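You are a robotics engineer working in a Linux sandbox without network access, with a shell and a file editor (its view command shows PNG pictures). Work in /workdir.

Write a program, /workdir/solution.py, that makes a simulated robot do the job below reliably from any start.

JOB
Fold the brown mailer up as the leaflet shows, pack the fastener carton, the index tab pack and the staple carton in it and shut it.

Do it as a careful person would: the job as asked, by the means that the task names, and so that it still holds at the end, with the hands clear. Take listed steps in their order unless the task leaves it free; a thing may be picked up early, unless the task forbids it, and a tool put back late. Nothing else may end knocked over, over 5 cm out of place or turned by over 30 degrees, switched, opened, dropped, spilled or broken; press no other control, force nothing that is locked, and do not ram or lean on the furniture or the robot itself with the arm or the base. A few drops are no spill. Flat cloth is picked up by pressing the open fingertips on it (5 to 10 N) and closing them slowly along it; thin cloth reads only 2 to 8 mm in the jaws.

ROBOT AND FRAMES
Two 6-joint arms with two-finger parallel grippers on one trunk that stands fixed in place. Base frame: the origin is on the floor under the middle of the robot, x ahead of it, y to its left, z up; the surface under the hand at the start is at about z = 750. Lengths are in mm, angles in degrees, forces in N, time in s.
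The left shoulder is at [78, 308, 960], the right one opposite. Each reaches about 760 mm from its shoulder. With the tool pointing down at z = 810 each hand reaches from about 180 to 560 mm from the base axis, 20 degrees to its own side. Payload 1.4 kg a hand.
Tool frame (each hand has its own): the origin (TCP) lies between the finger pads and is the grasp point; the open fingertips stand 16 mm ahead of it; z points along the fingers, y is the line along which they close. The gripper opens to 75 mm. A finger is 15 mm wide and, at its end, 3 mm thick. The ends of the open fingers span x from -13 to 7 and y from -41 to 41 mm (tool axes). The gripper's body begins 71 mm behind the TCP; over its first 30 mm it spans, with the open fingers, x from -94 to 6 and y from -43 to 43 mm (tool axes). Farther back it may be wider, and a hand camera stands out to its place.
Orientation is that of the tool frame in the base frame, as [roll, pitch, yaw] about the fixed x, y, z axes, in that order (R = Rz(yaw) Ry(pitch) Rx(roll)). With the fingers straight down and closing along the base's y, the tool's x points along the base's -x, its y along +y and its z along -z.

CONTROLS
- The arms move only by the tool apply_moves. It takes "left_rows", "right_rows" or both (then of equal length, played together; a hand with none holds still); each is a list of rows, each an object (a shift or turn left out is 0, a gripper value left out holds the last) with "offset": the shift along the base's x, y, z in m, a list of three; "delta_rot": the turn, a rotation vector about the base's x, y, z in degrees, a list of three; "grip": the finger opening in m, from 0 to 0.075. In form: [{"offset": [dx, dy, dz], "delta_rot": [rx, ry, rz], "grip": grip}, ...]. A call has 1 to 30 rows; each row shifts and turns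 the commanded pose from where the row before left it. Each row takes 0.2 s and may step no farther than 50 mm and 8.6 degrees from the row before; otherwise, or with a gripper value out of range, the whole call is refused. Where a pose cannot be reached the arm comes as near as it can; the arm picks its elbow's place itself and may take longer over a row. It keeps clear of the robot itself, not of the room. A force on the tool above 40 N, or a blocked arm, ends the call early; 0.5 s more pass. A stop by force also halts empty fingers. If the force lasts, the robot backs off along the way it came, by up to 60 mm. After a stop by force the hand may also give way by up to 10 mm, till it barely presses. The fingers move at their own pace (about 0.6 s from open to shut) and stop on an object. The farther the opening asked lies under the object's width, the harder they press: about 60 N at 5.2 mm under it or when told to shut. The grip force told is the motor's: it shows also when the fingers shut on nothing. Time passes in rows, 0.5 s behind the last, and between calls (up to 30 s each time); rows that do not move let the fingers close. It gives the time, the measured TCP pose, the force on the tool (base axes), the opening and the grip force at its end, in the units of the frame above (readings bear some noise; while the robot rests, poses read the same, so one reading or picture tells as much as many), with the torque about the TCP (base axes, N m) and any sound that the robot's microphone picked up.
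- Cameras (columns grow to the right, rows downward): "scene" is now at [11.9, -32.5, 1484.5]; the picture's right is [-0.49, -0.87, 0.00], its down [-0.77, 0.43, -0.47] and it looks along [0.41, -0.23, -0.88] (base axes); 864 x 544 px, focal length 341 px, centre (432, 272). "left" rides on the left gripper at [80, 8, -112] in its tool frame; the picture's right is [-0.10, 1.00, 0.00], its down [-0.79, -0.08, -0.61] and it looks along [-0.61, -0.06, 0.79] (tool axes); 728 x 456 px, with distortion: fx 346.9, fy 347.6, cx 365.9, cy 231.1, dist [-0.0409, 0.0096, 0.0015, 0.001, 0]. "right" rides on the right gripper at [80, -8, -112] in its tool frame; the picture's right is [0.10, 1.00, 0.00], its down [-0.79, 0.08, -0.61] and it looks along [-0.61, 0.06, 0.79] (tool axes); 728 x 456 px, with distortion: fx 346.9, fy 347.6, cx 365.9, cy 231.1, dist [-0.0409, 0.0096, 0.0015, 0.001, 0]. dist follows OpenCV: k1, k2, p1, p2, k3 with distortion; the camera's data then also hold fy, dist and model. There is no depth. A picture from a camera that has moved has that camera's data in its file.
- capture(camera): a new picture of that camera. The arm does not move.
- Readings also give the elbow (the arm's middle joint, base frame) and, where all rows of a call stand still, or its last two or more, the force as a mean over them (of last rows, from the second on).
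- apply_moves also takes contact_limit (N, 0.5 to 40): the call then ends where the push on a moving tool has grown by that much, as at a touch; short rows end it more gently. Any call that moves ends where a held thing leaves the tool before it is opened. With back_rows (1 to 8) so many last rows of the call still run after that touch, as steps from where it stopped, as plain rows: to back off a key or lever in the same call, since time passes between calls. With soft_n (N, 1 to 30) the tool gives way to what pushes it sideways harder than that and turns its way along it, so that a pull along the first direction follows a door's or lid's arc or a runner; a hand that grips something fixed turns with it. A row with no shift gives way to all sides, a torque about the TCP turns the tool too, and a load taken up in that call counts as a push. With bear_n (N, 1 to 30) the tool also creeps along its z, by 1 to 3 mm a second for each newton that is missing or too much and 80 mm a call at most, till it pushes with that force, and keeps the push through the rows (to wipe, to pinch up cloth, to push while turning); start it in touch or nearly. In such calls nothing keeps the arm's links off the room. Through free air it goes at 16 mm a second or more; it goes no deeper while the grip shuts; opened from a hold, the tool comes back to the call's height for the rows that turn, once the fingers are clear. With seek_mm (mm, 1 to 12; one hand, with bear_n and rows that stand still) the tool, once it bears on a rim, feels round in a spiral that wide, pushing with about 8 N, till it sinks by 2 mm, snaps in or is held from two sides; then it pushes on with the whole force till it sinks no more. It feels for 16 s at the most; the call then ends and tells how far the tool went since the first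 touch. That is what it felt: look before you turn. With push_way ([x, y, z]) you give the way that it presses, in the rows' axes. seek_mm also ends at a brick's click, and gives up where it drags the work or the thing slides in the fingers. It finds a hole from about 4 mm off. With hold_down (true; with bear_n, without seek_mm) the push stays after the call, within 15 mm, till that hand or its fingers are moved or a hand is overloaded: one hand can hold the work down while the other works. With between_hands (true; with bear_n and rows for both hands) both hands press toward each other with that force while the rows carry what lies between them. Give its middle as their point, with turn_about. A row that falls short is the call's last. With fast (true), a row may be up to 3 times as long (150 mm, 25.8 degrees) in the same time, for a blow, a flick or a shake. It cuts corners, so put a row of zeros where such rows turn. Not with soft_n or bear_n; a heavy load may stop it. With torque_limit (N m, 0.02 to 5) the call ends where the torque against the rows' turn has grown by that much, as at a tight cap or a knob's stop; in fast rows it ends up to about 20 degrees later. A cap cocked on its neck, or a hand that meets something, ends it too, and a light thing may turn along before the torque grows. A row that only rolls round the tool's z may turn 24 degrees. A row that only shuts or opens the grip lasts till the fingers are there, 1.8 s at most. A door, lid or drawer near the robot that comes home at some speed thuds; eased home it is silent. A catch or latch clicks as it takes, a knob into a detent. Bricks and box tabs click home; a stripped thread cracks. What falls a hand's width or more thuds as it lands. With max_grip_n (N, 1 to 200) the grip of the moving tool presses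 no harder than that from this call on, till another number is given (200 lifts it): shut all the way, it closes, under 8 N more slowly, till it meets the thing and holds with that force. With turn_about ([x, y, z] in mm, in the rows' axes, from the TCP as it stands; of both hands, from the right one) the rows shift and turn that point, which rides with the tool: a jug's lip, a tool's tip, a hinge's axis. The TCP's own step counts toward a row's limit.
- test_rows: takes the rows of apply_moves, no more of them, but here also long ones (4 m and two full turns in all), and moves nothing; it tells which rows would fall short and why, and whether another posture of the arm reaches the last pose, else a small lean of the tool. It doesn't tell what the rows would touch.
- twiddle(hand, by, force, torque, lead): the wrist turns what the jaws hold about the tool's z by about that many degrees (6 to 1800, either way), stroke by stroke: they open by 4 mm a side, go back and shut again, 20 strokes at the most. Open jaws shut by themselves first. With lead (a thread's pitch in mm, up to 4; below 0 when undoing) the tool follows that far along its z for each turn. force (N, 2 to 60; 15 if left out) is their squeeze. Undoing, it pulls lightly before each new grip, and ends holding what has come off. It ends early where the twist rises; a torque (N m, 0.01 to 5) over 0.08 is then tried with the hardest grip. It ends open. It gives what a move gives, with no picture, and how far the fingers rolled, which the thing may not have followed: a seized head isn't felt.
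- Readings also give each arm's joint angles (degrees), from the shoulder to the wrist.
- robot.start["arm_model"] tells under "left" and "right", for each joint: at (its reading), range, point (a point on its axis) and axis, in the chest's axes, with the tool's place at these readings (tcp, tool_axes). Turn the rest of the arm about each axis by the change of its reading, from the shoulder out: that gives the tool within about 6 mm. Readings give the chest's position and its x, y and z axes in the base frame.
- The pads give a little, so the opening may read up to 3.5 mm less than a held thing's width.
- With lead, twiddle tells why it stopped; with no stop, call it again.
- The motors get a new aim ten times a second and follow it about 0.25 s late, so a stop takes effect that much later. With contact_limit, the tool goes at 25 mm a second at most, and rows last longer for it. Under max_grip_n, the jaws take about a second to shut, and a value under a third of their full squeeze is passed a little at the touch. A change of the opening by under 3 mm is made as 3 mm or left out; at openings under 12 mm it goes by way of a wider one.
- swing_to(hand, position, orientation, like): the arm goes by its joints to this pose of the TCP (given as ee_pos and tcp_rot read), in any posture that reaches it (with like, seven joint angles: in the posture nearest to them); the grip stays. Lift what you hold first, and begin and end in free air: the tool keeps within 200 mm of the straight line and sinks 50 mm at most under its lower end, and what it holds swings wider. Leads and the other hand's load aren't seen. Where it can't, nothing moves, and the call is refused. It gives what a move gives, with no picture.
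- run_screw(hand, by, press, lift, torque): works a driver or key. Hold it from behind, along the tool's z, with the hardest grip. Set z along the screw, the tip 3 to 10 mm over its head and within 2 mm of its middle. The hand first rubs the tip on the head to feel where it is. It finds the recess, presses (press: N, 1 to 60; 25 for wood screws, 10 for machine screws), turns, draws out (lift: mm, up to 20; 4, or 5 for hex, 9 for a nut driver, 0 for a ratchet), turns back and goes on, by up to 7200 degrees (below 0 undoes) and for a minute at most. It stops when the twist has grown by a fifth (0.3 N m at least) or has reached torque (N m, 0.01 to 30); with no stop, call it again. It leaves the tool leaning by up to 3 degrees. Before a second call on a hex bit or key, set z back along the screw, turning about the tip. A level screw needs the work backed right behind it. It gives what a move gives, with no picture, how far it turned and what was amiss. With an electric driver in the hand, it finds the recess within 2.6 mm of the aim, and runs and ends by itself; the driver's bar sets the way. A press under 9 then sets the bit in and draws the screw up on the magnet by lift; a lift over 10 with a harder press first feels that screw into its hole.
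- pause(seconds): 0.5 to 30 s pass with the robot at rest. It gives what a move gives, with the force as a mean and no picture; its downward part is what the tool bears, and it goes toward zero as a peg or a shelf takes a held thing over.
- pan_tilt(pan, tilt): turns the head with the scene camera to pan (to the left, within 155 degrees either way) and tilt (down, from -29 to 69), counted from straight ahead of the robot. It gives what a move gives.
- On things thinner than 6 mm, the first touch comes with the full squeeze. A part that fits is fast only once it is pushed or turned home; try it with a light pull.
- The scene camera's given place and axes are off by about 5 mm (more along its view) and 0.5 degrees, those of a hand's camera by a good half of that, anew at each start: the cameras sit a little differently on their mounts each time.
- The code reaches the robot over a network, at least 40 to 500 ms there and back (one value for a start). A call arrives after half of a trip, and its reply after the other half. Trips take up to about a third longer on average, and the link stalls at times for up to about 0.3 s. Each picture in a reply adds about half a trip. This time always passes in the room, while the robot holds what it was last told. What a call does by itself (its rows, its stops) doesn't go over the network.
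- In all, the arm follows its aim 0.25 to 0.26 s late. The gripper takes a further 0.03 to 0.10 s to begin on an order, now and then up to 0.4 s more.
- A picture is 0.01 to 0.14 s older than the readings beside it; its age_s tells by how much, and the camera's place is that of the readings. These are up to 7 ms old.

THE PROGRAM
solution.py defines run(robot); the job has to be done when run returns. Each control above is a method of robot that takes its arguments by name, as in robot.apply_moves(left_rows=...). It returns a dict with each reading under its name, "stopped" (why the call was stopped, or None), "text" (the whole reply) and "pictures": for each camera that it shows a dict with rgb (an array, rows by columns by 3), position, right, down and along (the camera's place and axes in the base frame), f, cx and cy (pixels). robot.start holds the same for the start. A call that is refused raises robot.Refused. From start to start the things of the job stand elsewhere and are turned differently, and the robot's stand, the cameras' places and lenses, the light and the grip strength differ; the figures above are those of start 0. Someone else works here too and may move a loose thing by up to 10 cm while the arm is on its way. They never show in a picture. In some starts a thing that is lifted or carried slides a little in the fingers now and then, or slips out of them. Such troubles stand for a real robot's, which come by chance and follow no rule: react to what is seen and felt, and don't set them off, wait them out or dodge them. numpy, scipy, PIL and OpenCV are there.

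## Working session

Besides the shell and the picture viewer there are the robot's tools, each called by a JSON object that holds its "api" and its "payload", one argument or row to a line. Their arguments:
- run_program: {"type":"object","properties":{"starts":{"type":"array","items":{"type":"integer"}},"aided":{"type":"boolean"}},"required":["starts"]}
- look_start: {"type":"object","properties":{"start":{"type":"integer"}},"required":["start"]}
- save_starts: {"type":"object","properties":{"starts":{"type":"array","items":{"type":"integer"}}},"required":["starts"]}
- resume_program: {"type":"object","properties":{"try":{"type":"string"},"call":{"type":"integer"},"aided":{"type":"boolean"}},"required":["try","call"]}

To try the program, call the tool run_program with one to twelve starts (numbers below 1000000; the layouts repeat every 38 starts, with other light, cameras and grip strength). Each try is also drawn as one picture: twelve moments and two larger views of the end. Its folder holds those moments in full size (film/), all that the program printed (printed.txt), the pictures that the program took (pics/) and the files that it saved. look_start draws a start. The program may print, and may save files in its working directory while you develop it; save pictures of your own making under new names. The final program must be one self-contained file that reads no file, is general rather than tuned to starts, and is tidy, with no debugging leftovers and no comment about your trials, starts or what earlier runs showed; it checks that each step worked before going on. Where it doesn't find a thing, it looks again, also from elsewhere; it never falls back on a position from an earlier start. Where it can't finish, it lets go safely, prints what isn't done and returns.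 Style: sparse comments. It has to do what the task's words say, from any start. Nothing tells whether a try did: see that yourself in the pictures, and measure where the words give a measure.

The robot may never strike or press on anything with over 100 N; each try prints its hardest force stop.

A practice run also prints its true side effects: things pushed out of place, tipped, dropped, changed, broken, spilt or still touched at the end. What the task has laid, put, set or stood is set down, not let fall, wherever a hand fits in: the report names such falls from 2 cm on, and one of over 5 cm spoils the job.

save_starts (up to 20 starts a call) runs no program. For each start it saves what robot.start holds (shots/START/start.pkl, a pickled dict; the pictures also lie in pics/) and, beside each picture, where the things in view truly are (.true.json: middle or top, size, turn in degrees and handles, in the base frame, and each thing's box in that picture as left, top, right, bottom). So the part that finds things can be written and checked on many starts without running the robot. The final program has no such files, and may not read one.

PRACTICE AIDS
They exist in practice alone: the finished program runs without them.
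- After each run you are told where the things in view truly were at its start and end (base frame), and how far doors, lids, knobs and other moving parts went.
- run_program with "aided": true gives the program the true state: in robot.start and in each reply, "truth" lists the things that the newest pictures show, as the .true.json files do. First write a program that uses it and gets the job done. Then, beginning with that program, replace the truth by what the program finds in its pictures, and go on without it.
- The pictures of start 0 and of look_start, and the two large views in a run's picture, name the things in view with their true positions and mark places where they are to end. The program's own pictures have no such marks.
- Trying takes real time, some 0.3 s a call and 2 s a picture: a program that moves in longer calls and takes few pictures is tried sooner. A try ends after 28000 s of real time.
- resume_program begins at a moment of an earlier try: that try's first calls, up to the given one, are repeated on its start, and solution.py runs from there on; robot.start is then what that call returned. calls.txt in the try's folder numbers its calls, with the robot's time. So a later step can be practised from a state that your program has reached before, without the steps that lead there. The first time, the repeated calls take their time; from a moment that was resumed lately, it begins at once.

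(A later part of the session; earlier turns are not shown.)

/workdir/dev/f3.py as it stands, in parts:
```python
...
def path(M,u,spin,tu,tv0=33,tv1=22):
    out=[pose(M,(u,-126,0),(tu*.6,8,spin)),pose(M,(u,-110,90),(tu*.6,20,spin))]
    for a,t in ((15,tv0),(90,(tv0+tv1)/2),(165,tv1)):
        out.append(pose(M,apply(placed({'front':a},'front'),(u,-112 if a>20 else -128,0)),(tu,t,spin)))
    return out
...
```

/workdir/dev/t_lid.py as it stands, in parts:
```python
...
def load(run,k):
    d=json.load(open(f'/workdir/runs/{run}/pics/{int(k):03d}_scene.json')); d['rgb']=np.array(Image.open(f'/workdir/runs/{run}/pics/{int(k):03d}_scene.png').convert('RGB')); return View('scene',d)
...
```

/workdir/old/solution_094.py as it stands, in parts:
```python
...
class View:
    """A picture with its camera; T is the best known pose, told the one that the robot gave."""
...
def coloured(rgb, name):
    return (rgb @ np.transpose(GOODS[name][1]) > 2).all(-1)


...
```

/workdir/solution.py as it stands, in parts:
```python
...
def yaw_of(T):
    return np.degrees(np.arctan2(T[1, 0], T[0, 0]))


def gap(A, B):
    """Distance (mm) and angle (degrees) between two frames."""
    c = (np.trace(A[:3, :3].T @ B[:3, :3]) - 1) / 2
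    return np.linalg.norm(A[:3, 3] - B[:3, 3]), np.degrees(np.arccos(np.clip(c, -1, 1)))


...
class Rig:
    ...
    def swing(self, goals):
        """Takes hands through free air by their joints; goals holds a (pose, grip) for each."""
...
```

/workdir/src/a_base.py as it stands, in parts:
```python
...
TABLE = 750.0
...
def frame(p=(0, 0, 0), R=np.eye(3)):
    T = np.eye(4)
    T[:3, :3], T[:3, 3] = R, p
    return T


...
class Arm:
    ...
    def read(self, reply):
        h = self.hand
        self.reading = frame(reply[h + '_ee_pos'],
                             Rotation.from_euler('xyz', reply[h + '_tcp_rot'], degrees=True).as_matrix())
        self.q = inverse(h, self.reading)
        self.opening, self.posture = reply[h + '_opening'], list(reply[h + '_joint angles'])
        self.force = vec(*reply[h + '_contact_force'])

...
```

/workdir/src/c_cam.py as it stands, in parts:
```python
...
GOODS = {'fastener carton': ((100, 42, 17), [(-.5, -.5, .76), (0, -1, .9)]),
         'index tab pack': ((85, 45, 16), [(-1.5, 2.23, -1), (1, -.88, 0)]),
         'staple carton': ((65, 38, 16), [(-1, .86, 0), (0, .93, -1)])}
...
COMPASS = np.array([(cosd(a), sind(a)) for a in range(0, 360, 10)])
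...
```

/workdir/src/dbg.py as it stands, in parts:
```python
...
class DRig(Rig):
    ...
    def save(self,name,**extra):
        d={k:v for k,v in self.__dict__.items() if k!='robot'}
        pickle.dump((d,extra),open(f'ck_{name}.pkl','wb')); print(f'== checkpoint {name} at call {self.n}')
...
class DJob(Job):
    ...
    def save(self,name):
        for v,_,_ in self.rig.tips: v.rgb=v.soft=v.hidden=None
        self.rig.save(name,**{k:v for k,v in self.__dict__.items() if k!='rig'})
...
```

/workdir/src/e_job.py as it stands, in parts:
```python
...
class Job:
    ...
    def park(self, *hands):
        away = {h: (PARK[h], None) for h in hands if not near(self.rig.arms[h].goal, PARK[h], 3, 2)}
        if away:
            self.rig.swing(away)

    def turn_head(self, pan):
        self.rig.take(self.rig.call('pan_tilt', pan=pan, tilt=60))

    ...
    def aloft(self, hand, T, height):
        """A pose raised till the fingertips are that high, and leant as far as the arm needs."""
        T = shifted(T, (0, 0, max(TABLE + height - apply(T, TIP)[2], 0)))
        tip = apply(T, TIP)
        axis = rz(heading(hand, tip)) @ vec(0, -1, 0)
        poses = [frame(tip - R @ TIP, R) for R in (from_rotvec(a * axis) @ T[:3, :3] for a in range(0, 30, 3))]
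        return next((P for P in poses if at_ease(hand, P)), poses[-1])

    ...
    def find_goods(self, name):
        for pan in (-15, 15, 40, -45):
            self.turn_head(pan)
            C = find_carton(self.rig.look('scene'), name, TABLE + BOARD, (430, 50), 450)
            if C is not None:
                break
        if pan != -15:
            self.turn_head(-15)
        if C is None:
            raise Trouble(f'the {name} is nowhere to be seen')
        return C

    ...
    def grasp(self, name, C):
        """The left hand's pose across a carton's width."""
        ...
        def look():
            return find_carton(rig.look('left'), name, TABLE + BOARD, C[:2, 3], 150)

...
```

```bash
cd /workdir && grep -n "^def coloured" -A22 solution.py; grep -n "^GOODS" -A8 solution.py; grep -n "^class View" -A75 solution.py; grep -n "def look" -A32 solution.py | head -80; cat dev/t_c2.py; cat runs/094_start226/pics/441_left.json
```

```text
719:def coloured(rgb, name):
720-    return (rgb @ np.transpose(GOODS[name][1]) > 2).all(-1)
721-
722-
723-def find_carton(view, name, level, near, within):
724-    """The frame of a lying carton's underside, by the outline of its colour; None where it doesn't show."""
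725-    size = GOODS[name][0]
726-    mask = coloured(view.soft, name) & (view.hidden < .5)
727-    mask = cv2.morphologyEx(mask.astype(np.uint8), cv2.MORPH_OPEN, np.ones((2, 2), np.uint8))
728-    glare = (view.soft[..., 2] > 140) & (view.soft[..., 2] > .88 * view.soft[..., 0])
729-    best = (4.5, None)
730-    for joined, bridge in ((mask, 3), (mask | glare, 3), (mask, 9), (mask, 19)):
731-        labels = cv2.connectedComponents(cv2.dilate(joined, np.ones((bridge, bridge), np.uint8)))[1] * mask
732-        for k in 1 + np.flatnonzero(np.bincount(labels.ravel())[1:] > 40):
733-            hull = cv2.convexHull(np.argwhere(labels == k)[:, ::-1].astype(np.float32))[:, 0] - .5
734-            centre, (a, b), turn = cv2.minAreaRect(view.on_level(hull, level + size[2])[:, :2].astype(np.float32))
735-            farthest = hull[(hull @ COMPASS.T).argmax(0)]
736-            free = view.shows(farthest + 3 * COMPASS)
737-            if not (.7 < max(a, b) / size[0] < 1.6 and .6 < min(a, b) / size[1] < 2 and free.sum() > 20
738-                    and np.linalg.norm(np.subtract(centre, near)) < within):
739-                continue
740-
741-            def miss(x):
708:GOODS = {'fastener carton': ((100, 42, 17), [(-.5, -.5, .76), (0, -1, .9)]),
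709-         'index tab pack': ((85, 45, 16), [(-1.5, 2.23, -1), (1, -.88, 0)]),
710-         'staple carton': ((65, 38, 16), [(-1, .86, 0), (0, .93, -1)])}
711-BOARD = 8
712-COMPASS = np.array([(cosd(a), sind(a)) for a in range(0, 360, 10)])
713-
714-
715-def corners(size):
716-    return np.array([(a * size[0] / 2, b * size[1] / 2, c * size[2]) for a in (-1, 1) for b in (-1, 1) for c in (0, 1)])
344:class View:
345-    """A picture with its camera; T is the best known pose, told the one that the robot gave."""
346-
347-    def __init__(self, name, data):
348-        self.name = name
349-        self.rgb = data['rgb']
350-        self.h, self.w = self.rgb.shape[:2]
351-        u, _, vt = np.linalg.svd(np.array([data['right'], data['down'], data['along']], float).T)
352-        self.T = self.told = frame(data['position'], u @ vt)
353-        self.f = vec(data['f'], data.get('fy', data['f']))
354-        self.centre = vec(data['cx'], data['cy'])
355-        self.dist = vec(*data.get('dist', [0] * 5))
356-        self.soft = cv2.GaussianBlur(self.rgb.astype(np.float32), (0, 0), 0.7)
357-        self.hidden = np.zeros((self.h, self.w), np.float32)
358-
359-    def project(self, P, T=None):
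360-        T = self.T if T is None else T
361-        c = (P - T[:3, 3]) @ T[:3, :3]
362-        z = np.maximum(c[..., 2], 1e-3)
363-        x, y = c[..., 0] / z, c[..., 1] / z
364-        k1, k2, p1, p2, k3 = self.dist
365-        r2 = np.minimum(x * x + y * y, 3)
366-        k = 1 + r2 * (k1 + r2 * (k2 + r2 * k3))
367-        xy = np.stack([x * k + 2 * p1 * x * y + p2 * (r2 + 2 * x * x),
368-                       y * k + p1 * (r2 + 2 * y * y) + 2 * p2 * x * y], -1)
369-        return np.clip(xy * self.f + self.centre, -9000, 9000)
370-
371-    def on_level(self, uv, z):
372-        K = np.array([[self.f[0], 0, self.centre[0]], [0, self.f[1], self.centre[1]], [0, 0, 1]])
373-        n = cv2.undistortPoints(np.asarray(uv, float).reshape(-1, 1, 2), K, self.dist).reshape(-1, 2)
374-        d = np.c_[n, np.ones(len(n))] @ self.T[:3, :3].T
375-        return self.T[:3, 3] + d * ((z - self.T[2, 3]) / d[:, 2:])
376-
377-    def shows(self, uv):
378-        inside = (uv > 3).all(-1) & (uv < (self.w - 4, self.h - 4)).all(-1)
379-        return inside & (sample(self.hidden, uv) < .5)
380-
381-    def hide(self, solids, grow, T=None):
382-        mask = np.zeros((self.h, self.w), np.uint8)
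383-        for P in solids:
384-            cv2.fillConvexPoly(mask, cv2.convexHull(self.project(P, T).astype(np.int32)), 1)
385-        mask = cv2.dilate(mask, np.ones((2 * grow + 1,) * 2, np.uint8))
386-        self.hidden = np.maximum(self.hidden, mask)
387-
388-    def from_above(self, T, us, vs):
389-        """The picture laid out on the plane of the frame T; rows run along vs."""
390-        U, V = np.meshgrid(us, vs)
391-        return sample(self.soft, self.project(apply(T, np.stack([U, V, 0 * U], -1))), 0)
392-
393-    def colour_at(self, P):
394-        uv = self.project(P)
395-        uv = uv[self.shows(uv)]
396-        if len(uv) < 5:
397-            raise Trouble('the mailer is out of sight')
398-        return np.median(sample(self.soft, uv), 0)
399-
400-    def likeness(self, colour, shaded=False):
401-        """How much each pixel looks like the card; in shade it is darker and warmer."""
402-        d = np.log(self.soft + 6) - np.log(colour + 6).astype(np.float32)
403-        light = d.mean(-1)
404-        tint = d - light[..., None]
405-        like = np.exp(-(tint ** 2).sum(-1) / (2 * .13 ** 2)) * np.clip((light + 1.1) / .6, 0, 1)
406-        if shaded:
407-            warm = np.exp(-((tint - (.13, 0, -.13)) ** 2).sum(-1) / (2 * .09 ** 2))
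408-            like = np.maximum(like, warm * np.interp(light, (-1.55, -1.25, -.6, -.3), (0, 1, 1, 0)))
409-        return like.astype(np.float32)
410-
411-    def learn_card(self, colour):
412-        self.log, self.like = np.log(self.soft + 6), self.likeness(colour, shaded=True)
413-
414-
415-# ---------------------------------------------------------------- the flat blank
416-
417-NOTCH = arc((0, -126.2), 10, 90, 0) + [(89, -126.2)]
418-SLOTS = [[(84.5, v), (84.5, v + 22), (88.3, v + 22), (88.3, v), (84.5, v)] for v in (19.5, -41.5)]
419-RIM = [NOTCH, [(u, -v) for u, v in EAR[:0:-1]], [(145, -59), (162, -59)],
926:    def look(self, name):
927-        view = View(name, self.call('capture', camera=name)['pictures'][name])
928-        if name == 'scene':
929-            view.T = view.told @ self.scene_error
930-            return view
931-        arm = self.arms[name]
932-        view.q = inverse(name, view.told @ inv(camera_mount(name))) - arm.PLAY * arm.way
933-        view.T = forward(name, view.q + arm.offset) @ arm.mount
934-        view.hide(hand_solids(arm.opening), 12, arm.mount)
935-        return view
936-
937-    def calibrate(self, guesses):
938-        """Fits the joints' offsets, the cameras' seats and each place of the blank to all sightings."""
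939-        def unpack(x):
940-            offsets, seats = {}, {}
941-            for h, k in zip(HANDS, (0, 12)):
942-                mount = camera_mount(h)
943-                offsets[h] = x[k:k + 6]
944-                seats[h] = frame(mount[:3, 3] + x[k + 6:k + 9], from_rotvec(x[k + 9:k + 12]) @ mount[:3, :3])
945-            blanks = [flat(M[0, 3] + d[0], M[1, 3] + d[1], yaw_of(M) + d[2])
946-                      for M, d in zip(guesses, x[24:].reshape(-1, 3))]
947-            return blanks, offsets, seats
948-
949-        spread = np.r_[np.tile([1.2, 1, 1, 3, 2.5, 2.5, 3, 3, 3, .4, .4, .4], 2), np.tile([7, 7, .6], len(guesses))]
950-
951-        def residuals(x):
952-            blanks, offsets, seats = unpack(x)
953-            r = [x / spread]
954-            for h, q, T, k in self.sightings:
955-                E = inv(forward(h, q + offsets[h])) @ blanks[k] @ T @ inv(seats[h])
956-                r += [E[:3, 3] / .8, to_rotvec(E[:3, :3]) / .25]
957-            for view, tip, uv in self.tips:
958-                r.append((view.project(tip, seats[view.name]) - uv) / .7)
--
1722:        def look():
1723-            return find_carton(rig.look('left'), name, TABLE + BOARD, C[:2, 3], 150)
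1724-
1725-        for turn in range(7):
1726-            T = self.grasp(name, C)
1727-            roll = inverse('left', T)[5]
1728-            T = frame(T[:3, 3], rz(np.clip(roll, -85, 85) - roll) @ T[:3, :3])
1729-            rig.swing({'left': (self.aloft('left', T @ frame((18, 0, -100)), 90), 75)})
1730-            before, C = C, look()
1731-            if C is None:
1732-                self.park('left')
1733-                C = self.find_goods(name)
1734-                continue
1735-            if gap(before, C)[0] > 25:
1736-                continue
1737-            T = self.grasp(name, C)
1738-            above = To(shifted(T, (0, 0, 26)), width + 18)
1739-            rig.move('left', above)
1740-            rig.settle('left')
1741-            seen = look()
1742-            if turn > 2 if seen is None else (np.abs(apply(inv(C), seen[:3, 3])[:2]) < (12, 7)).all():
1743-                rig.move('left', To(T, speed=40), To(shifted(T, (0, 0, -BOARD - 2)), speed=18))
1744-                sunk = apply(T, TIP)[2] - apply(arm.pose, TIP)[2]
1745-                if sunk > -5:
1746-                    T = shifted(T, (0, 0, 2.5 - sunk))
1747-                    rig.move('left', To(T, speed=20))
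1748-                    rig.settle('left', within=3.5, tries=2)
1749-                    rig.squeeze = 12
1750-                    rig.move('left', *[To(T, 0, speed=300)] * 7)
1751-                    if abs(arm.opening - width) < 5:
1752-                        self.picked_at = T
1753-                        rig.move('left', To(shifted(T, (0, 0, 15)), speed=40),
1754-                                 To(self.aloft('left', shifted(T, (-15, max(150 - T[1, 3], 0), 0)), 45)))
import sys,glob,importlib.util; sys.path.insert(0,'/workdir/src')
from dbg import *
sp=importlib.util.spec_from_file_location('o','/workdir/old/solution_074.py'); o=importlib.util.module_from_spec(sp); sp.loader.exec_module(o)
n=0; ch=0
for f in sorted(glob.glob('/workdir/runs/06[69]_*/v_*_left.pkl')+glob.glob('/workdir/runs/07[35]_*/v_*_left.pkl')):
    if 'carton' not in f and 'hover' not in f: continue
    v,t,M,_=load_view(f)
    for name in GOODS:
        if name not in t or t[name]['centre'][2]>767 or t[name]['centre'][1]<50: continue
        c=vec(*t[name]['centre'][:2])
        if np.hypot(*(v.on_level([[366,120]],766)[0,:2]-c))>75: continue
        a,b=(m(v,name,TABLE+BOARD,c,150) for m in (o.find_carton,find_carton)); n+=1
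        e=[None if x is None else (x[:2,3]-c).round() for x in (a,b)]
        if (a is None)!=(b is None) or (a is not None and gap(a,b)[0]>2): ch+=1; print(f[14:-9],name[:5],*e)
print(n,ch)
{"position": [453.1, 298.6, 903.2], "right": [0.9907, -0.1309, -0.0353], "down": [-0.0101, -0.3313, 0.9435], "along": [-0.1352, -0.9344, -0.3295], "f": 346.9, "cx": 365.9, "cy": 231.1, "fy": 347.6, "dist": [-0.0409, 0.0096, 0.0015, 0.001, 0], "model": "radial", "age_s": 0.031}
```

```bash
cd /workdir && cat > dev/t_226.py <<'E'
import sys,json,glob; sys.path.insert(0,'/workdir')
import numpy as np, cv2
from PIL import Image
import importlib.util
sp=importlib.util.spec_from_file_location('o','/workdir/old/solution_094.py'); o=importlib.util.module_from_spec(sp); sp.loader.exec_module(o)
ims=[]
for n in (441,446,451,591):
    f=f'/workdir/runs/094_start226/pics/{n}_left'
    d=json.load(open(f+'.json')); d['rgb']=np.array(Image.open(f+'.png').convert('RGB'))
    v=o.View('left',d)
    m=o.coloured(v.soft,'index tab pack')
    im=d['rgb'].copy(); im[m]=(255,0,255); ims.append(im)
    if n==441:
        for p in ((385,85),(345,85),(338,110),(400,150),(250,80),(440,100),(430,30),(290,130)): print(p,v.soft[p[1],p[0]].round())
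Image.fromarray(np.vstack([np.hstack(ims[:2]),np.hstack(ims[2:])])).save('/workdir/dev/v.png')
E
python3 dev/t_226.py; ls runs/094_start226; ls runs/094_start226/pics | head -80 | tr '\n' ' '
```

```text
(385, 85) [250. 242. 183.]
(345, 85) [251. 240. 143.]
(338, 110) [251. 241. 188.]
(400, 150) [253. 243. 172.]
(250, 80) [253. 230. 169.]
(440, 100) [248. 212. 141.]
(430, 30) [248. 231. 173.]
(290, 130) [252. 218. 151.]
calls.txt
film
film.png
pics
printed.txt
solution.py
000_left.json 000_left.png 000_right.json 000_right.png 000_scene.json 000_scene.png 003_scene.json 003_scene.png 010_left.json 010_left.png 013_left.json 013_left.png 016_left.json 016_left.png 018_left.json 018_left.png 022_right.json 022_right.png 025_right.json 025_right.png 028_right.json 028_right.png 030_right.json 030_right.png 034_scene.json 034_scene.png 035_scene.json 035_scene.png 056_scene.json 056_scene.png 074_scene.json 074_scene.png 076_scene.json 076_scene.png 078_left.json 078_left.png 081_left.json 081_left.png 083_left.json 083_left.png 086_left.json 086_left.png 090_right.json 090_right.png 092_right.json 092_right.png 095_right.json 095_right.png 097_right.json 097_right.png 101_scene.json 101_scene.png 115_scene.json 115_scene.png 118_scene.json 118_scene.png 127_scene.json 127_scene.png 130_scene.json 130_scene.png 139_scene.json 139_scene.png 142_scene.json 142_scene.png 152_scene.json 152_scene.png 167_scene.json 167_scene.png 170_scene.json 170_scene.png 199_scene.json 199_scene.png 202_scene.json 202_scene.png 211_scene.json 211_scene.png 230_scene.json 230_scene.png 234_scene.json 234_scene.png 
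```

View /workdir/dev/v.png

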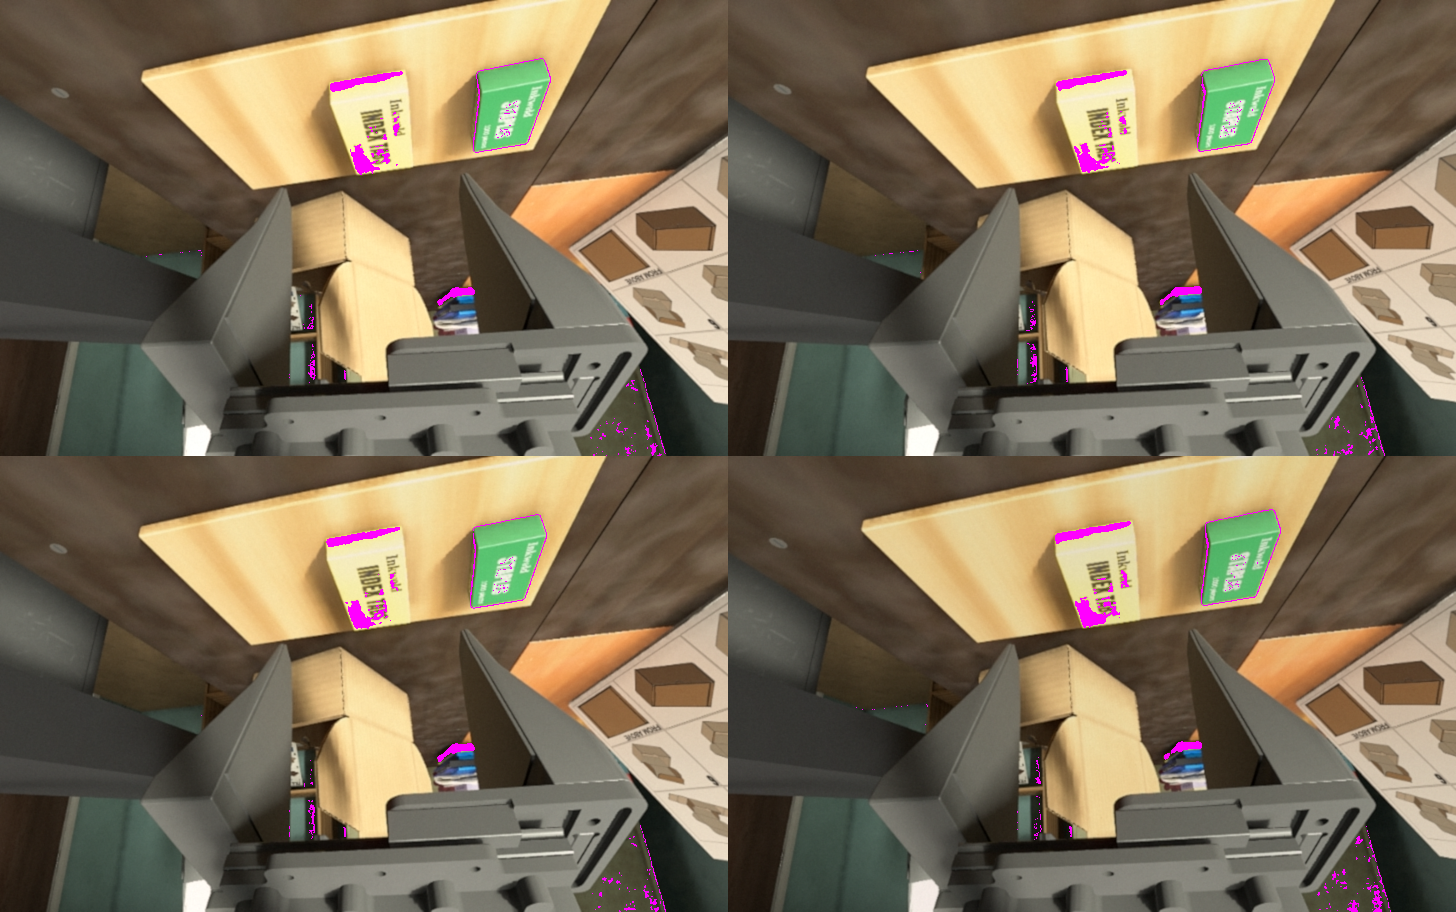

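```bash
cd /workdir && grep -n "coloured\|GOODS" src/*.py; grep -n "def aloft" -A14 src/e_job.py; grep -n "def rise" -A14 src/e_job.py; grep -n "def pack" -A45 src/e_job.py; grep -n "^def run" -A50 src/e_job.py; grep -n "" runs/094_start226/calls.txt | sed -n 432,450p | cut -c1-160; cat dev/resume.py; cat dev/build.py
```

```text
src/c_cam.py:378:GOODS = {'fastener carton': ((100, 42, 17), [(-.5, -.5, .76), (0, -1, .9)]),
src/c_cam.py:389:def coloured(rgb, name):
src/c_cam.py:390:    return (rgb @ np.transpose(GOODS[name][1]) > 2).all(-1)
src/c_cam.py:395:    size = GOODS[name][0]
src/c_cam.py:396:    mask = coloured(view.soft, name) & (view.hidden < .5)
src/e_job.py:753:        size = GOODS[name][0]
src/e_job.py:756:        return coloured(top, name).sum() > .15 * size[0] * size[1]
src/e_job.py:765:                T = G @ frame(vec(-4, 0, 2.5 + sind(side) * (GOODS[name][0][1] / 2 + 9)) - R @ TIP, R)
src/e_job.py:772:        rig, arm, width = self.rig, self.rig.arms['left'], GOODS[name][0][1]
src/e_job.py:836:        rig, arm, width = self.rig, self.rig.arms['left'], GOODS[name][0][1]
src/e_job.py:862:                self.level += GOODS[name][0][2]
src/e_job.py:1039:                *[(f'packing the {name}', lambda name=name: self.pack(name), ()) for name in GOODS],
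231:    def aloft(self, hand, T, height):
232-        """A pose raised till the fingertips are that high, and leant as far as the arm needs."""
233-        T = shifted(T, (0, 0, max(TABLE + height - apply(T, TIP)[2], 0)))
234-        tip = apply(T, TIP)
235-        axis = rz(heading(hand, tip)) @ vec(0, -1, 0)
236-        poses = [frame(tip - R @ TIP, R) for R in (from_rotvec(a * axis) @ T[:3, :3] for a in range(0, 30, 3))]
237-        return next((P for P in poses if at_ease(hand, P)), poses[-1])
238-
239-    def rise(self, *hands, height=CLEAR):
240-        arms = self.rig.arms
241-        for h in hands:
242-            self.held.pop(h, None)
243-        self.rig.both({h: [To(arms[h].goal, speed=40), To(self.aloft(h, arms[h].goal, height))] for h in hands})
244-
245-    def over(self, hand, stop):
239:    def rise(self, *hands, height=CLEAR):
240-        arms = self.rig.arms
241-        for h in hands:
242-            self.held.pop(h, None)
243-        self.rig.both({h: [To(arms[h].goal, speed=40), To(self.aloft(h, arms[h].goal, height))] for h in hands})
244-
245-    def over(self, hand, stop):
246-        """Brings a hand through the air to above a stop."""
247-        if apply(self.rig.arms[hand].goal, TIP)[2] < TABLE + CLEAR - 3:
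248-            self.rise(hand)
249-        self.rig.swing({hand: (self.aloft(hand, shifted(stop.T, (0, 0, 22)), CLEAR), stop.grip)})
250-
251-    def pin(self, hand, u, v, pose, force):
252-        """Holds the card down on the table with a shut hand."""
253-        self.rig.arms[hand].point = TIP
857:    def pack(self, name):
858-        self.set_box()
859-        for _ in range(5):
860-            C = None if self.shows_inside(name) else self.find_goods(name)
861-            if C is None or self.in_box(C):
862-                self.level += GOODS[name][0][2]
863-                return
864-            self.pick(name, C)
865-            self.deliver(name)
866-        raise Trouble(f'the {name} keeps slipping from the fingers')
867-
868-    # ------------------------------------------------------------ the lid
869-
870-    def crease_wing(self, s):
871-        """Takes one finger round the wing's hinge and squeezes the wing against the lid."""
872-        rig, hand, name = self.rig, SIDE[s], SIDE[s] + ' wing'
873-        lean, v, span, depth = (60, 186.6, 52, 36) if s > 0 else (76, 173.6, 49, 33)
874-        self.hold_box(-s, WING_PLACE[s])
875-        rig.arms[hand].point = MIDDLE
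876-
877-        def normal(a):
878-            return placed({**self.folds, name: a}, name)[:3, 2]
879-
880-        def at(a, radius, opening, pushing=False, speed=45):
881-            L = placed({**self.folds, 'lid': self.folds['lid'] + pushing * np.interp(a, (0, 14, 36, 90), (0, 9, 9, 0))}, 'lid')
882-            p = apply(L, (s * (82 + radius * cosd(a)), v, CARD / 2 + radius * sind(a) - opening / 2))
883-            force = pushing * np.interp(a, (0, 14, 30, 45, 100, 125), (0, 2.5, 2.5, 2, 1.9, 0))
884-            return self.to(hand, p, L[:3, :3] @ astride(-90 - s * lean, s), opening, force * normal(a), speed)
885-
886-        def squeezing(a, pushing=False):
887-            radius = np.interp(a, (40, 65, 110, 163), (span, 46, 41, depth / cosd(17)))
888-            return at(a, radius, radius * sind(a) + np.interp(a, (100, 163), (7, 2.7)) if a > 90 else 50, pushing)
889-
890-        behind = at(-22, span - 2, 50, speed=70)
891-        rig.swing({hand: (shifted(behind.T, self.M[:3, :3] @ vec(s * 45, 0, 15)), 50)})
892-        rig.move(hand, behind)
893-        rig.settle(hand)
894-        self.note('behind')
895-        rig.move(hand, squeezing(0))
896-        added = 0
897-        for a in (14, 25, 36, 48, 60, 75, 90):
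898-            added = rig.follow(hand, squeezing(a, True), self.M[:3, :3] @ normal(a), added, within=4)
899-            self.note(f'wing {a} {added:.1f} {rig.arms[hand].short @ self.M[:3, :3] @ normal(a):.1f}')
900-        rig.move(hand, *[squeezing(a, True) for a in np.linspace(100, 163, 7)])
901-        rig.wait(SET_TIME)
902-        self.note('squeezed', 'scene')
1067:def run(robot):
1068-    Job(Rig(robot)).work()
432:432 848.9 s capture
433:433 855.1 s apply_moves
434:434 855.2 s capture
435:435 861.5 s apply_moves
436:436 862.6 s pan_tilt
437:437 862.7 s capture
438:438 863.0 s capture
439:439 863.2 s capture
440:440 863.4 s capture
441:441 864.5 s pan_tilt
442:442 864.6 s capture
443:443 870.8 s apply_moves
444:444 870.9 s capture
445:445 877.0 s apply_moves
446:446 878.0 s pan_tilt
447:447 878.1 s capture
448:448 884.3 s apply_moves
449:449 884.3 s capture
450:450 890.6 s apply_moves
import sys; sys.path.insert(0,'/workdir/src')
from dbg import *
import traceback
def run(robot):
    job=start(robot,'069_start103','s6')
    try: job.steps()[0][1](); job.note('done','scene')
    except Exception as e:
        print('TB',' < '.join(f'{f.name}:{f.lineno}' for f in traceback.extract_tb(e.__traceback__)[::-1]),repr(e)); job.note('FAILED','scene')
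"""Concatenates src/*.py into one self-contained file."""
import re,sys
out=[]
for f in ('a_base','b_box','c_cam','d_rig','e_job'):
    s=open(f'/workdir/src/{f}.py').read()
    s=re.sub(r'^from [a-e]_\w+ import \*\n+','',s)
    s=re.sub(r'^ *self\.note\(.*\)\n','',s,flags=re.M)
    s=re.sub(r'^ *self\.force = .*\n','',s,flags=re.M)
    out.append(s.strip('\n')+'\n')
text='\n\n'.join(out)
assert 'note(' not in text
compile(text,'solution.py','exec')
open(sys.argv[1] if len(sys.argv)>1 else '/workdir/solution.py','w').write(text)
print(len(text.split('\n')),'lines')
```

```bash
cd /workdir && cat > dev/t_226.py <<'E'
import sys,json,glob; sys.path.insert(0,'/workdir')
import numpy as np, cv2
from PIL import Image
import importlib.util
sp=importlib.util.spec_from_file_location('o','/workdir/old/solution_094.py'); o=importlib.util.module_from_spec(sp); sp.loader.exec_module(o)
ims=[]
for n,k in ((441,.94),(591,.94),(441,.93),(591,.95)):
    f=f'/workdir/runs/094_start226/pics/{n}_left'
    d=json.load(open(f+'.json')); d['rgb']=np.array(Image.open(f+'.png').convert('RGB'))
    v=o.View('left',d)
    m=(v.soft@np.transpose([(-k,1,0),(1,-.88,0),(.86,0,-1)])>2).all(-1)
    im=d['rgb'].copy(); im[m]=(255,0,255); ims.append(im)
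Image.fromarray(np.vstack([np.hstack(ims[:2]),np.hstack(ims[2:])])).save('/workdir/dev/v.png')
E
python3 dev/t_226.py
```

```text
(no output)
```

View /workdir/dev/v.png

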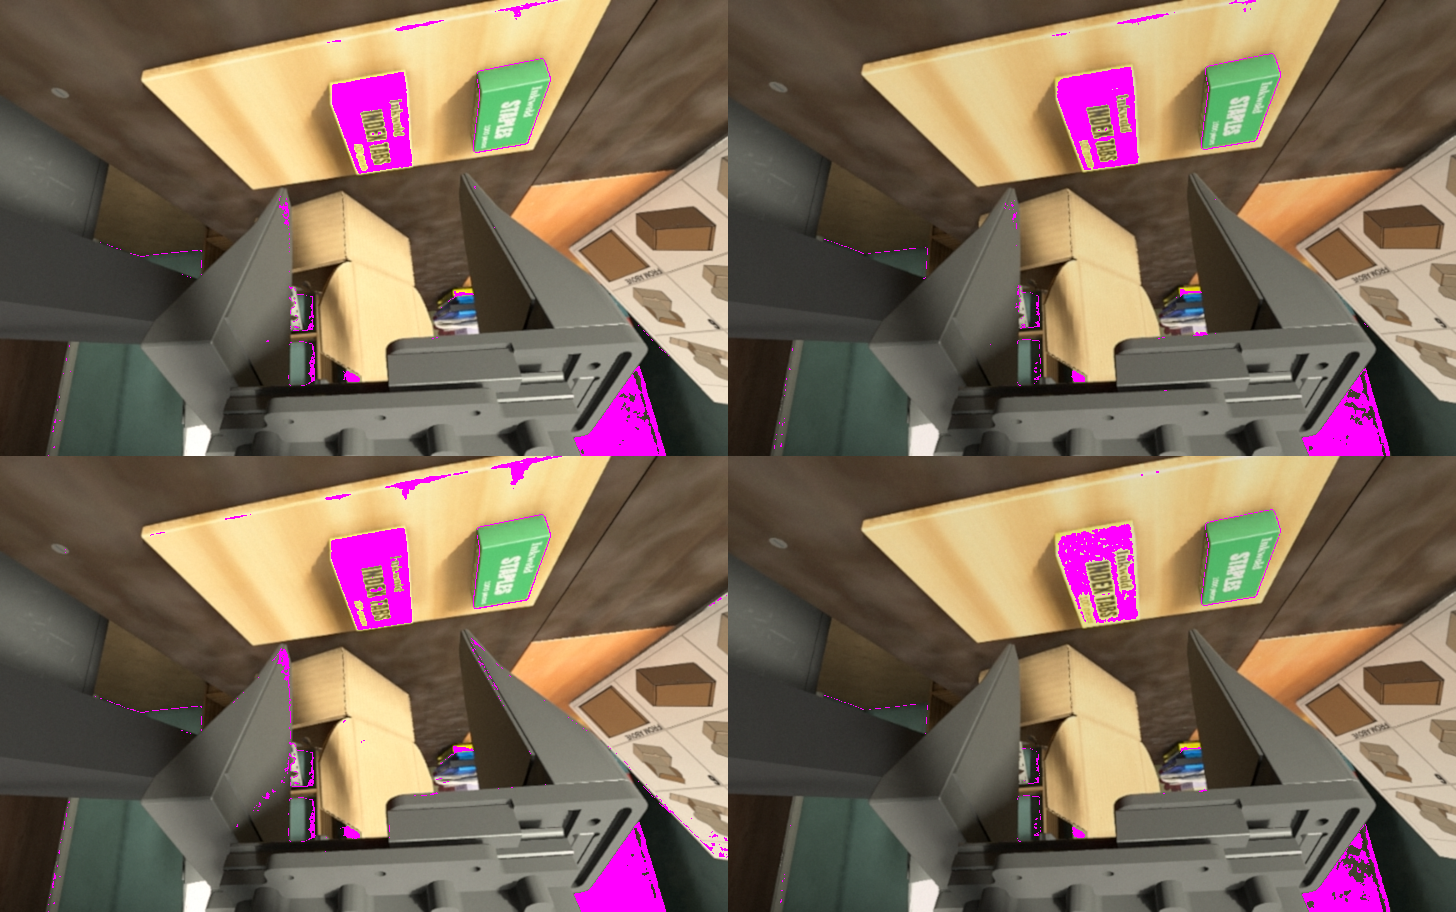

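```bash
cd /workdir && python3 - <<'E'
p='src/c_cam.py'; s=open(p).read()
s=s.replace('''BOARD = 8
COMPASS''','''PALE = {'index tab pack': [[(-k, 1, 0), (1, -.88, 0), (.86, 0, -1)] for k in (.94, .92, .96)]}
BOARD = 8
COMPASS''',1)
old=s[s.index('def coloured(rgb, name):'):s.index("    mask = cv2.morphologyEx(mask.astype(np.uint8), cv2.MORPH_OPEN, np.ones((2, 2), np.uint8))\n    glare")]
new='''def coloured(rgb, bounds):
    return (rgb @ np.transpose(bounds) > 2).all(-1)


def find_carton(view, name, level, near, within, pale=False):
    """The frame of a lying carton's underside, or None; with pale, also by its colour when overexposed."""
    size, bounds = GOODS[name]
    mask = coloured(view.soft, bounds)
    masks = [mask] + [mask | coloured(view.soft, washed) for washed in PALE.get(name, ()) if pale]
    fits = (fit_carton(view, m & (view.hidden < .5), size, level, near, within) for m in masks)
    return next((C for C in fits if C is not None), None)


def fit_carton(view, mask, size, level, near, within):
'''
s=s.replace(old,new,1); open(p,'w').write(s)

p='src/e_job.py'; s=open(p).read()
def rep(a,b):
    global s
    assert s.count(a)==1,a
    s=s.replace(a,b)
rep('''        size = GOODS[name][0]
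        level = shifted''','''        size, bounds = GOODS[name]
        level = shifted''')
rep("coloured(top, name)","coloured(top, bounds)")
rep('''        for pan in (-15, 15, 40, -45):
            self.turn_head(pan)
            C = find_carton(self.rig.look('scene'), name, TABLE + BOARD, (430, 50), 450)
''','''        for k, pan in enumerate((-15, 15, 40, -45, -15, 15)):
            self.turn_head(pan)
            C = find_carton(self.rig.look('scene'), name, TABLE + BOARD, (430, 50), 450, pale=k > 3)
''')
rep("C[:2, 3], 150)","C[:2, 3], 150, pale=True)")
rep('''        for turn in range(7):
            T = self.grasp(name, C)
''','''        misses = 0
        for turn in range(7):
            T = self.grasp(name, C)
''')
rep("T @ frame((18, 0, -100)), 90), 75)})","T @ frame((18, (0, 25, -25)[misses % 3], -100)), 90), 75)})")
open(p,'w').write(s)
E
grep -n "def pick" -A50 src/e_job.py; grep -n "def deliver" -A24 src/e_job.py
```

```text
771:    def pick(self, name, C):
772-        rig, arm, width = self.rig, self.rig.arms['left'], GOODS[name][0][1]
773-        arm.point = TIP
774-
775-        def look():
776-            return find_carton(rig.look('left'), name, TABLE + BOARD, C[:2, 3], 150, pale=True)
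777-
778-        misses = 0
779-        for turn in range(7):
780-            T = self.grasp(name, C)
781-            roll = inverse('left', T)[5]
782-            T = frame(T[:3, 3], rz(np.clip(roll, -85, 85) - roll) @ T[:3, :3])
783-            rig.swing({'left': (self.aloft('left', T @ frame((18, (0, 25, -25)[misses % 3], -100)), 90), 75)})
784-            before, C = C, look()
785-            self.note(f'carton {before[:3, 3]} {yaw_of(before):.1f}' + ('' if C is None else f' {C[:3, 3]} {yaw_of(C):.1f}'), 'left')
786-            if C is None:
787-                self.park('left')
788-                C = self.find_goods(name)
789-                continue
790-            if gap(before, C)[0] > 25:
791-                continue
792-            T = self.grasp(name, C)
793-            above = To(shifted(T, (0, 0, 26)), width + 18)
794-            rig.move('left', above)
795-            rig.settle('left')
796-            seen = look()
797-            self.note('hover ' + ('' if seen is None else f' {seen[:3, 3]} {yaw_of(seen):.1f}'), 'left')
798-            if turn > 2 if seen is None else (np.abs(apply(inv(C), seen[:3, 3])[:2]) < (12, 7)).all():
799-                rig.move('left', To(T, speed=40), To(shifted(T, (0, 0, -BOARD - 2)), speed=18))
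800-                sunk = apply(T, TIP)[2] - apply(arm.pose, TIP)[2]
801-                self.note(f'sunk {sunk:.1f}')
802-                if sunk > -5:
803-                    T = shifted(T, (0, 0, 2.5 - sunk))
804-                    rig.move('left', To(T, speed=20))
805-                    rig.settle('left', within=3.5, tries=2)
806-                    rig.squeeze = 12
807-                    rig.move('left', *[To(T, 0, speed=300)] * 7)
808-                    self.note(f'gripped {arm.opening:.1f}')
809-                    if abs(arm.opening - width) < 5:
810-                        self.picked_at = T
811-                        rig.move('left', To(shifted(T, (0, 0, 15)), speed=40),
812-                                 To(self.aloft('left', shifted(T, (-15, max(150 - T[1, 3], 0), 0)), 45)))
813-                        return
814-                    self.release(width + 18)
815-            rig.move('left', above)
816-            self.rise('left')
817-        raise Trouble(f'the {name} does not get into the hand')
818-
819-    def release(self, opening):
820-        T = self.rig.arms['left'].goal
821-        self.rig.move('left', To(T, speed=20), *[To(T, opening, speed=300)] * 4, To(shifted(T, (0, 0, 25)), speed=50))
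835:    def deliver(self, name):
836-        """Sets the held carton down on the stack in the box, unless it has slipped out on the way."""
837-        rig, arm, width = self.rig, self.rig.arms['left'], GOODS[name][0][1]
838-
839-        def at(u, v, z, **how):
840-            return self.to('left', (u - 4, v + 2, z), (CARTON_LEAN, 3, 0), **how)
841-
842-        self.locate()
843-        way = [at(-290, -10, 78), at(-190, -25, 108), at(-90, -20, 108), at(0, 0, 108)]
844-        rig.move('left', *way)
845-        self.locate()
846-        rig.move('left', at(0, 0, 108, speed=60))
847-        rig.settle('left')
848-        self.note(f'over {arm.opening:.1f}', 'left')
849-        if arm.opening > width - 5:
850-            rig.move('left', at(0, 0, self.level + 15, speed=70))
851-            rig.settle('left')
852-            rig.move('left', at(0, 0, self.level + 3, speed=20), at(0, 0, self.level + 3, push=(0, 0, -3), speed=20))
853-            self.note('down')
854-        self.release(width + 8)
855-        rig.move('left', at(0, 0, 108), *way[::-1])
856-        self.park('left')
857-
858-    def pack(self, name):
859-        self.set_box()
```

```bash
cd /workdir && python3 - <<'E'
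p='src/e_job.py'; s=open(p).read()
a='''            if C is None:
                self.park('left')
                C = self.find_goods(name)
                continue
            if gap(before, C)[0] > 25:
'''
b='''            if C is None:
                misses += 1
                self.park('left')
                C = self.find_goods(name)
                # After three viewpoints in vain, the scene camera's newest sighting has to do.
                if misses < 3 or gap(before, C)[0] > 25:
                    continue
                rig.swing({'left': viewpoint})
            if gap(before, C)[0] > 25:
'''
assert s.count(a)==1; s=s.replace(a,b)
a="""            rig.swing({'left': (self.aloft('left', T @ frame((18, (0, 25, -25)[misses % 3], -100)), 90), 75)})
"""
b="""            viewpoint = (self.aloft('left', T @ frame((18, (0, 25, -25)[misses % 3], -100)), 90), 75)
            rig.swing({'left': viewpoint})
"""
assert s.count(a)==1; s=s.replace(a,b)
a="if turn > 2 if seen is None else"; b="if turn > 1 if seen is None else"
assert s.count(a)==1; s=s.replace(a,b)
open(p,'w').write(s)
E
python3 dev/build.py /workdir/old/solution_095.py && diff old/solution_094.py old/solution_095.py
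python3 - <<'E'
s=open('/workdir/old/solution_095.py').read()
a="            return find_carton(rig.look('left'), name, TABLE + BOARD, C[:2, 3], 150, pale=True)\n"
b="""            F = find_carton(rig.look('left'), name, TABLE + BOARD, C[:2, 3], 150, pale=True)
            print(name, 'expected', C[:2, 3].round(1), round(yaw_of(C), 1), 'hand', None if F is None else (F[:2, 3].round(1), round(yaw_of(F), 1)))
            return F if name == 'index tab pack' else None
"""
assert s.count(a)==1
open('/workdir/solution.py','w').write(s.replace(a,b))
E
python3 -m pyflakes old/solution_095.py 2>&1 | head
```

```text
2010 lines
710a711
> PALE = {'index tab pack': [[(-k, 1, 0), (1, -.88, 0), (.86, 0, -1)] for k in (.94, .92, .96)]}
719,720c720,721
< def coloured(rgb, name):
<     return (rgb @ np.transpose(GOODS[name][1]) > 2).all(-1)
---
> def coloured(rgb, bounds):
>     return (rgb @ np.transpose(bounds) > 2).all(-1)
723,726c724,733
< def find_carton(view, name, level, near, within):
<     """The frame of a lying carton's underside, by the outline of its colour; None where it doesn't show."""
<     size = GOODS[name][0]
<     mask = coloured(view.soft, name) & (view.hidden < .5)
---
> def find_carton(view, name, level, near, within, pale=False):
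>     """The frame of a lying carton's underside, or None; with pale, also by its colour when overexposed."""
>     size, bounds = GOODS[name]
>     mask = coloured(view.soft, bounds)
>     masks = [mask] + [mask | coloured(view.soft, washed) for washed in PALE.get(name, ()) if pale]
>     fits = (fit_carton(view, m & (view.hidden < .5), size, level, near, within) for m in masks)
>     return next((C for C in fits if C is not None), None)
> 
> 
> def fit_carton(view, mask, size, level, near, within):
1684c1691
<         for pan in (-15, 15, 40, -45):
---
>         for k, pan in enumerate((-15, 15, 40, -45, -15, 15)):
1686c1693
<             C = find_carton(self.rig.look('scene'), name, TABLE + BOARD, (430, 50), 450)
---
>             C = find_carton(self.rig.look('scene'), name, TABLE + BOARD, (430, 50), 450, pale=k > 3)
1700c1707
<         size = GOODS[name][0]
---
>         size, bounds = GOODS[name]
1703c1710
<         return coloured(top, name).sum() > .15 * size[0] * size[1]
---
>         return coloured(top, bounds).sum() > .15 * size[0] * size[1]
1723c1730
<             return find_carton(rig.look('left'), name, TABLE + BOARD, C[:2, 3], 150)
---
>             return find_carton(rig.look('left'), name, TABLE + BOARD, C[:2, 3], 150, pale=True)
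1724a1732
>         misses = 0
1729c1737,1738
<             rig.swing({'left': (self.aloft('left', T @ frame((18, 0, -100)), 90), 75)})
---
>             viewpoint = (self.aloft('left', T @ frame((18, (0, 25, -25)[misses % 3], -100)), 90), 75)
>             rig.swing({'left': viewpoint})
1731a1741
>                 misses += 1
1734c1744,1747
<                 continue
---
>                 # After three viewpoints in vain, the scene camera's newest sighting has to do.
>                 if misses < 3 or gap(before, C)[0] > 25:
>                     continue
>                 rig.swing({'left': viewpoint})
1742c1755
<             if turn > 2 if seen is None else (np.abs(apply(inv(C), seen[:3, 3])[:2]) < (12, 7)).all():
---
>             if turn > 1 if seen is None else (np.abs(apply(inv(C), seen[:3, 3])[:2]) < (12, 7)).all():
python3.13: No module named pyflakes
```

{"api": "run_program", "payload": {
  "starts": [226]
}}

```text
start 226: the program ran to its end; ended at 1137 s after 694 calls; force stops 0; side effects: none; picture: runs/095_start226/film.png
truly, at the start (base frame, mm): brown mailer middle [392.0, -262.0, 751.0], turned -83.0 degrees; fastener carton middle [350.0, 98.0, 766.0], turned -92.0 degrees; brown mailer inside top [396.0, -261.0, 753.0], turned -83.0 degrees; index tab pack middle [435.0, 100.0, 766.0], turned -89.0 degrees; staple carton middle [520.0, 102.0, 766.0], turned -85.0 degrees; brown mailer front wall middle [301.0, -274.0, 751.0], turned to 0.0 degrees (shut 90.0, open 0.0); brown mailer left front ear middle [287.0, -159.0, 751.0], turned to -0.0 degrees (shut 90.0, open 0.0); brown mailer left outer wall middle [375.0, -135.0, 751.0], turned to -0.0 degrees (shut 90.0, open 0.0); brown mailer right front ear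 middle [317.0, -388.0, 751.0], turned to -0.0 degrees (shut 90.0, open 0.0); brown mailer left wall top middle [371.0, -97.0, 751.0], turned to 0.0 degrees (shut 90.0, open 0.0); brown mailer back wall middle [483.0, -250.0, 751.0], turned to -0.0 degrees (shut 90.0, open 0.0); brown mailer right outer wall middle [408.0, -389.0, 751.0], turned to -0.0 degrees (shut 90.0, open 0.0); brown mailer left back ear middle [467.0, -136.0, 751.0], turned to 0.0 degrees (shut 90.0, open 0.0); brown mailer left inner wall middle [366.0, -60.0, 751.0], turned to 0.0 degrees (shut 90.0, open 0.0); brown mailer right wall top middle [413.0, -426.0, 751.0], turned to 0.0 degrees (shut 90.0, open 0.0); brown mailer right back ear middle [496.0, -365.0, 751.0], turned to 0.0 degrees (shut 90.0, open 0.0)
truly, at the end (base frame, mm): brown mailer middle [366.0, -123.0, 751.0], turned -70.0 degrees; fastener carton middle [370.0, -119.0, 761.0], turned -69.0 degrees; brown mailer inside top [370.0, -122.0, 753.0], turned -70.0 degrees; index tab pack middle [435.0, 98.0, 766.0], turned -88.0 degrees; staple carton middle [520.0, 101.0, 766.0], turned -85.0 degrees; brown mailer right front ear middle [367.0, -219.0, 785.0], turned to 89.6 degrees (shut 90.0, open 0.0); brown mailer right wall top middle [397.0, -208.0, 821.0], turned to 85.1 degrees (shut 90.0, open 0.0); brown mailer right outer wall middle [398.0, -211.0, 786.0], turned to 89.6 degrees (shut 90.0, open 0.0); brown mailer right inner wall middle [396.0, -204.0, 787.0], turned to 94.3 degrees (shut 90.0, open 0.0); brown mailer right lid wing middle [459.0, -204.0, 876.0], turned to 0.0 degrees (shut 90.0, open 0.0); brown mailer front wall middle [312.0, -142.0, 786.0], turned to 89.5 degrees (shut 90.0, open 0.0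); brown mailer tuck flap middle [425.0, -102.0, 963.0], turned to 0.0 degrees (shut 90.0, open 0.0); brown mailer lid middle [423.0, -103.0, 876.0], turned to -0.8 degrees (shut 90.0, open 0.0); brown mailer back wall middle [421.0, -103.0, 786.0], turned to 89.3 degrees (shut 90.0, open 0.0); cleaning drawer middle [363.0, -700.0, 637.0], slid to 0.0 (shut 0.0, open 270.0); brown mailer left wall top middle [336.0, -38.0, 821.0], turned to 85.0 degrees (shut 90.0, open 0.0)
truly, parts that move: brown mailer front wall turns from 90 (shut) to 0 (open) degrees: 0 at the start, -0.7 to 154.1 on the way, 89.5 at the end; brown mailer left front ear turns from 90 (shut) to 0 (open) degrees: -0 at the start, -55.2 to 159.3 on the way, 89.6 at the end; brown mailer left outer wall turns from 90 (shut) to 0 (open) degrees: -0 at the start, -0.1 to 90.4 on the way, 89.6 at the end; brown mailer right front ear turns from 90 (shut) to 0 (open) degrees: -0 at the start, -49.4 to 162.8 on the way, 89.6 at the end; brown mailer left wall top turns from 90 (shut) to 0 (open) degrees: 0 at the start, 0 to 98.1 on the way, 85 at the end; brown mailer back wall turns from 90 (shut) to 0 (open) degrees: -0 at the start, -0 to 92 on the way, 89.3 at the end; brown mailer right outer wall turns from 90 (shut) to 0 (open) degrees: -0 at the start, -0 to 90.4 on the way, 89.6 at the end; brown mailer left back ear turns from 90 (shut) to 0 (open) degrees: 0 at the start, 0 to 157.9 on the way, 89.6 at the end
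[447.3,  57.6]), np.float64(89.3))
index tab pack expected [447.3  91.7] 90.2 hand (array([447.2,  92. ]), np.float64(89.9))
index tab pack expected [447.2  92. ] 89.9 hand (array([452.4,  65.9]), np.float64(92.3))
index tab pack expected [447.2  92. ] 89.9 hand (array([447.4,  91.8]), np.float64(90.7))
index tab pack expected [447.4  91.8] 90.7 hand (array([451.2,  56.2]), np.float64(92.9))
index tab pack expected [447.4  91.8] 90.7 hand (array([447.2,  91.9]), np.float64(89.9))
index tab pack expected [447.2  91.9] 89.9 hand (array([452.3,  62.2]), np.float64(92.5))
index tab pack expected [447.2  91.9] 89.9 hand (array([446.8,  90.8]), np.float64(89.7))
index tab pack expected [446.8  90.8] 89.7 hand (array([452.1,  63.2]), np.float64(92.3))
index tab pack expected [446.8  90.8] 89.7 hand (array([446.2,  91.4]), np.float64(89.1))
index tab pack expected [446.2  91.4] 89.1 hand (array([452.8,  65.6]), np.float64(92.1))
Trouble with packing the index tab pack: the index tab pack does not get into the hand.
index tab pack expected [444.7  82.3] 85.0 hand (array([447.9,  91.7]), np.float64(89.0))
index tab pack expected [447.9  91.7] 89.0 hand (array([449.4,  55. ]), np.float64(88.6))
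index tab pack expected [447.9  91.7] 89.0 hand (array([446.6,  91.6]), np.float64(89.5))
index tab pack expected [446.6  91.6] 89.5 hand (array([452.3,  58.4]), np.float64(92.7))
index tab pack expected [446.6  91.6] 89.5 hand (array([447.5,  91.5]), np.float64(90.2))
index tab pack expected [447.5  91.5] 90.2 hand (array([451. ,  57.6]), np.float64(92.5))
index tab pack expected [447.5  91.5] 90.2 hand (array([447. ,  91.7]), np.float64(90.3))
index tab pack expected [447.   91.7] 90.3 hand (array([451.4,  59.7]), np.float64(92.5))
index tab pack expected [447.   91.7] 90.3 hand (array([446.9,  91.5]), np.float64(89.5))
index tab pack expected [446.9  91.5] 89.5 hand (array([451.5,  63. ]), np.float64(92.3))
index tab pack expected [446.9  91.5] 89.5 hand (array([446.5,  91.2]), np.float64(89.4))
index tab pack expected [446.5  91.2] 89.4 hand (array([451.3,  54.6]), np.float64(92.3))
index tab pack expected [446.5  91.2] 89.4 hand (array([446.5,  91.2]), np.float64(89.1))
index tab pack expected [446.5  91.2] 89.1 hand (array([451.8,  54.6]), np.float64(91.8))
Trouble with packing the index tab pack: the index tab pack does not get into the hand.
Not done: packing the index tab pack, packing the staple carton, the right wing, the tuck flap, the left wing, shutting the lid.
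```

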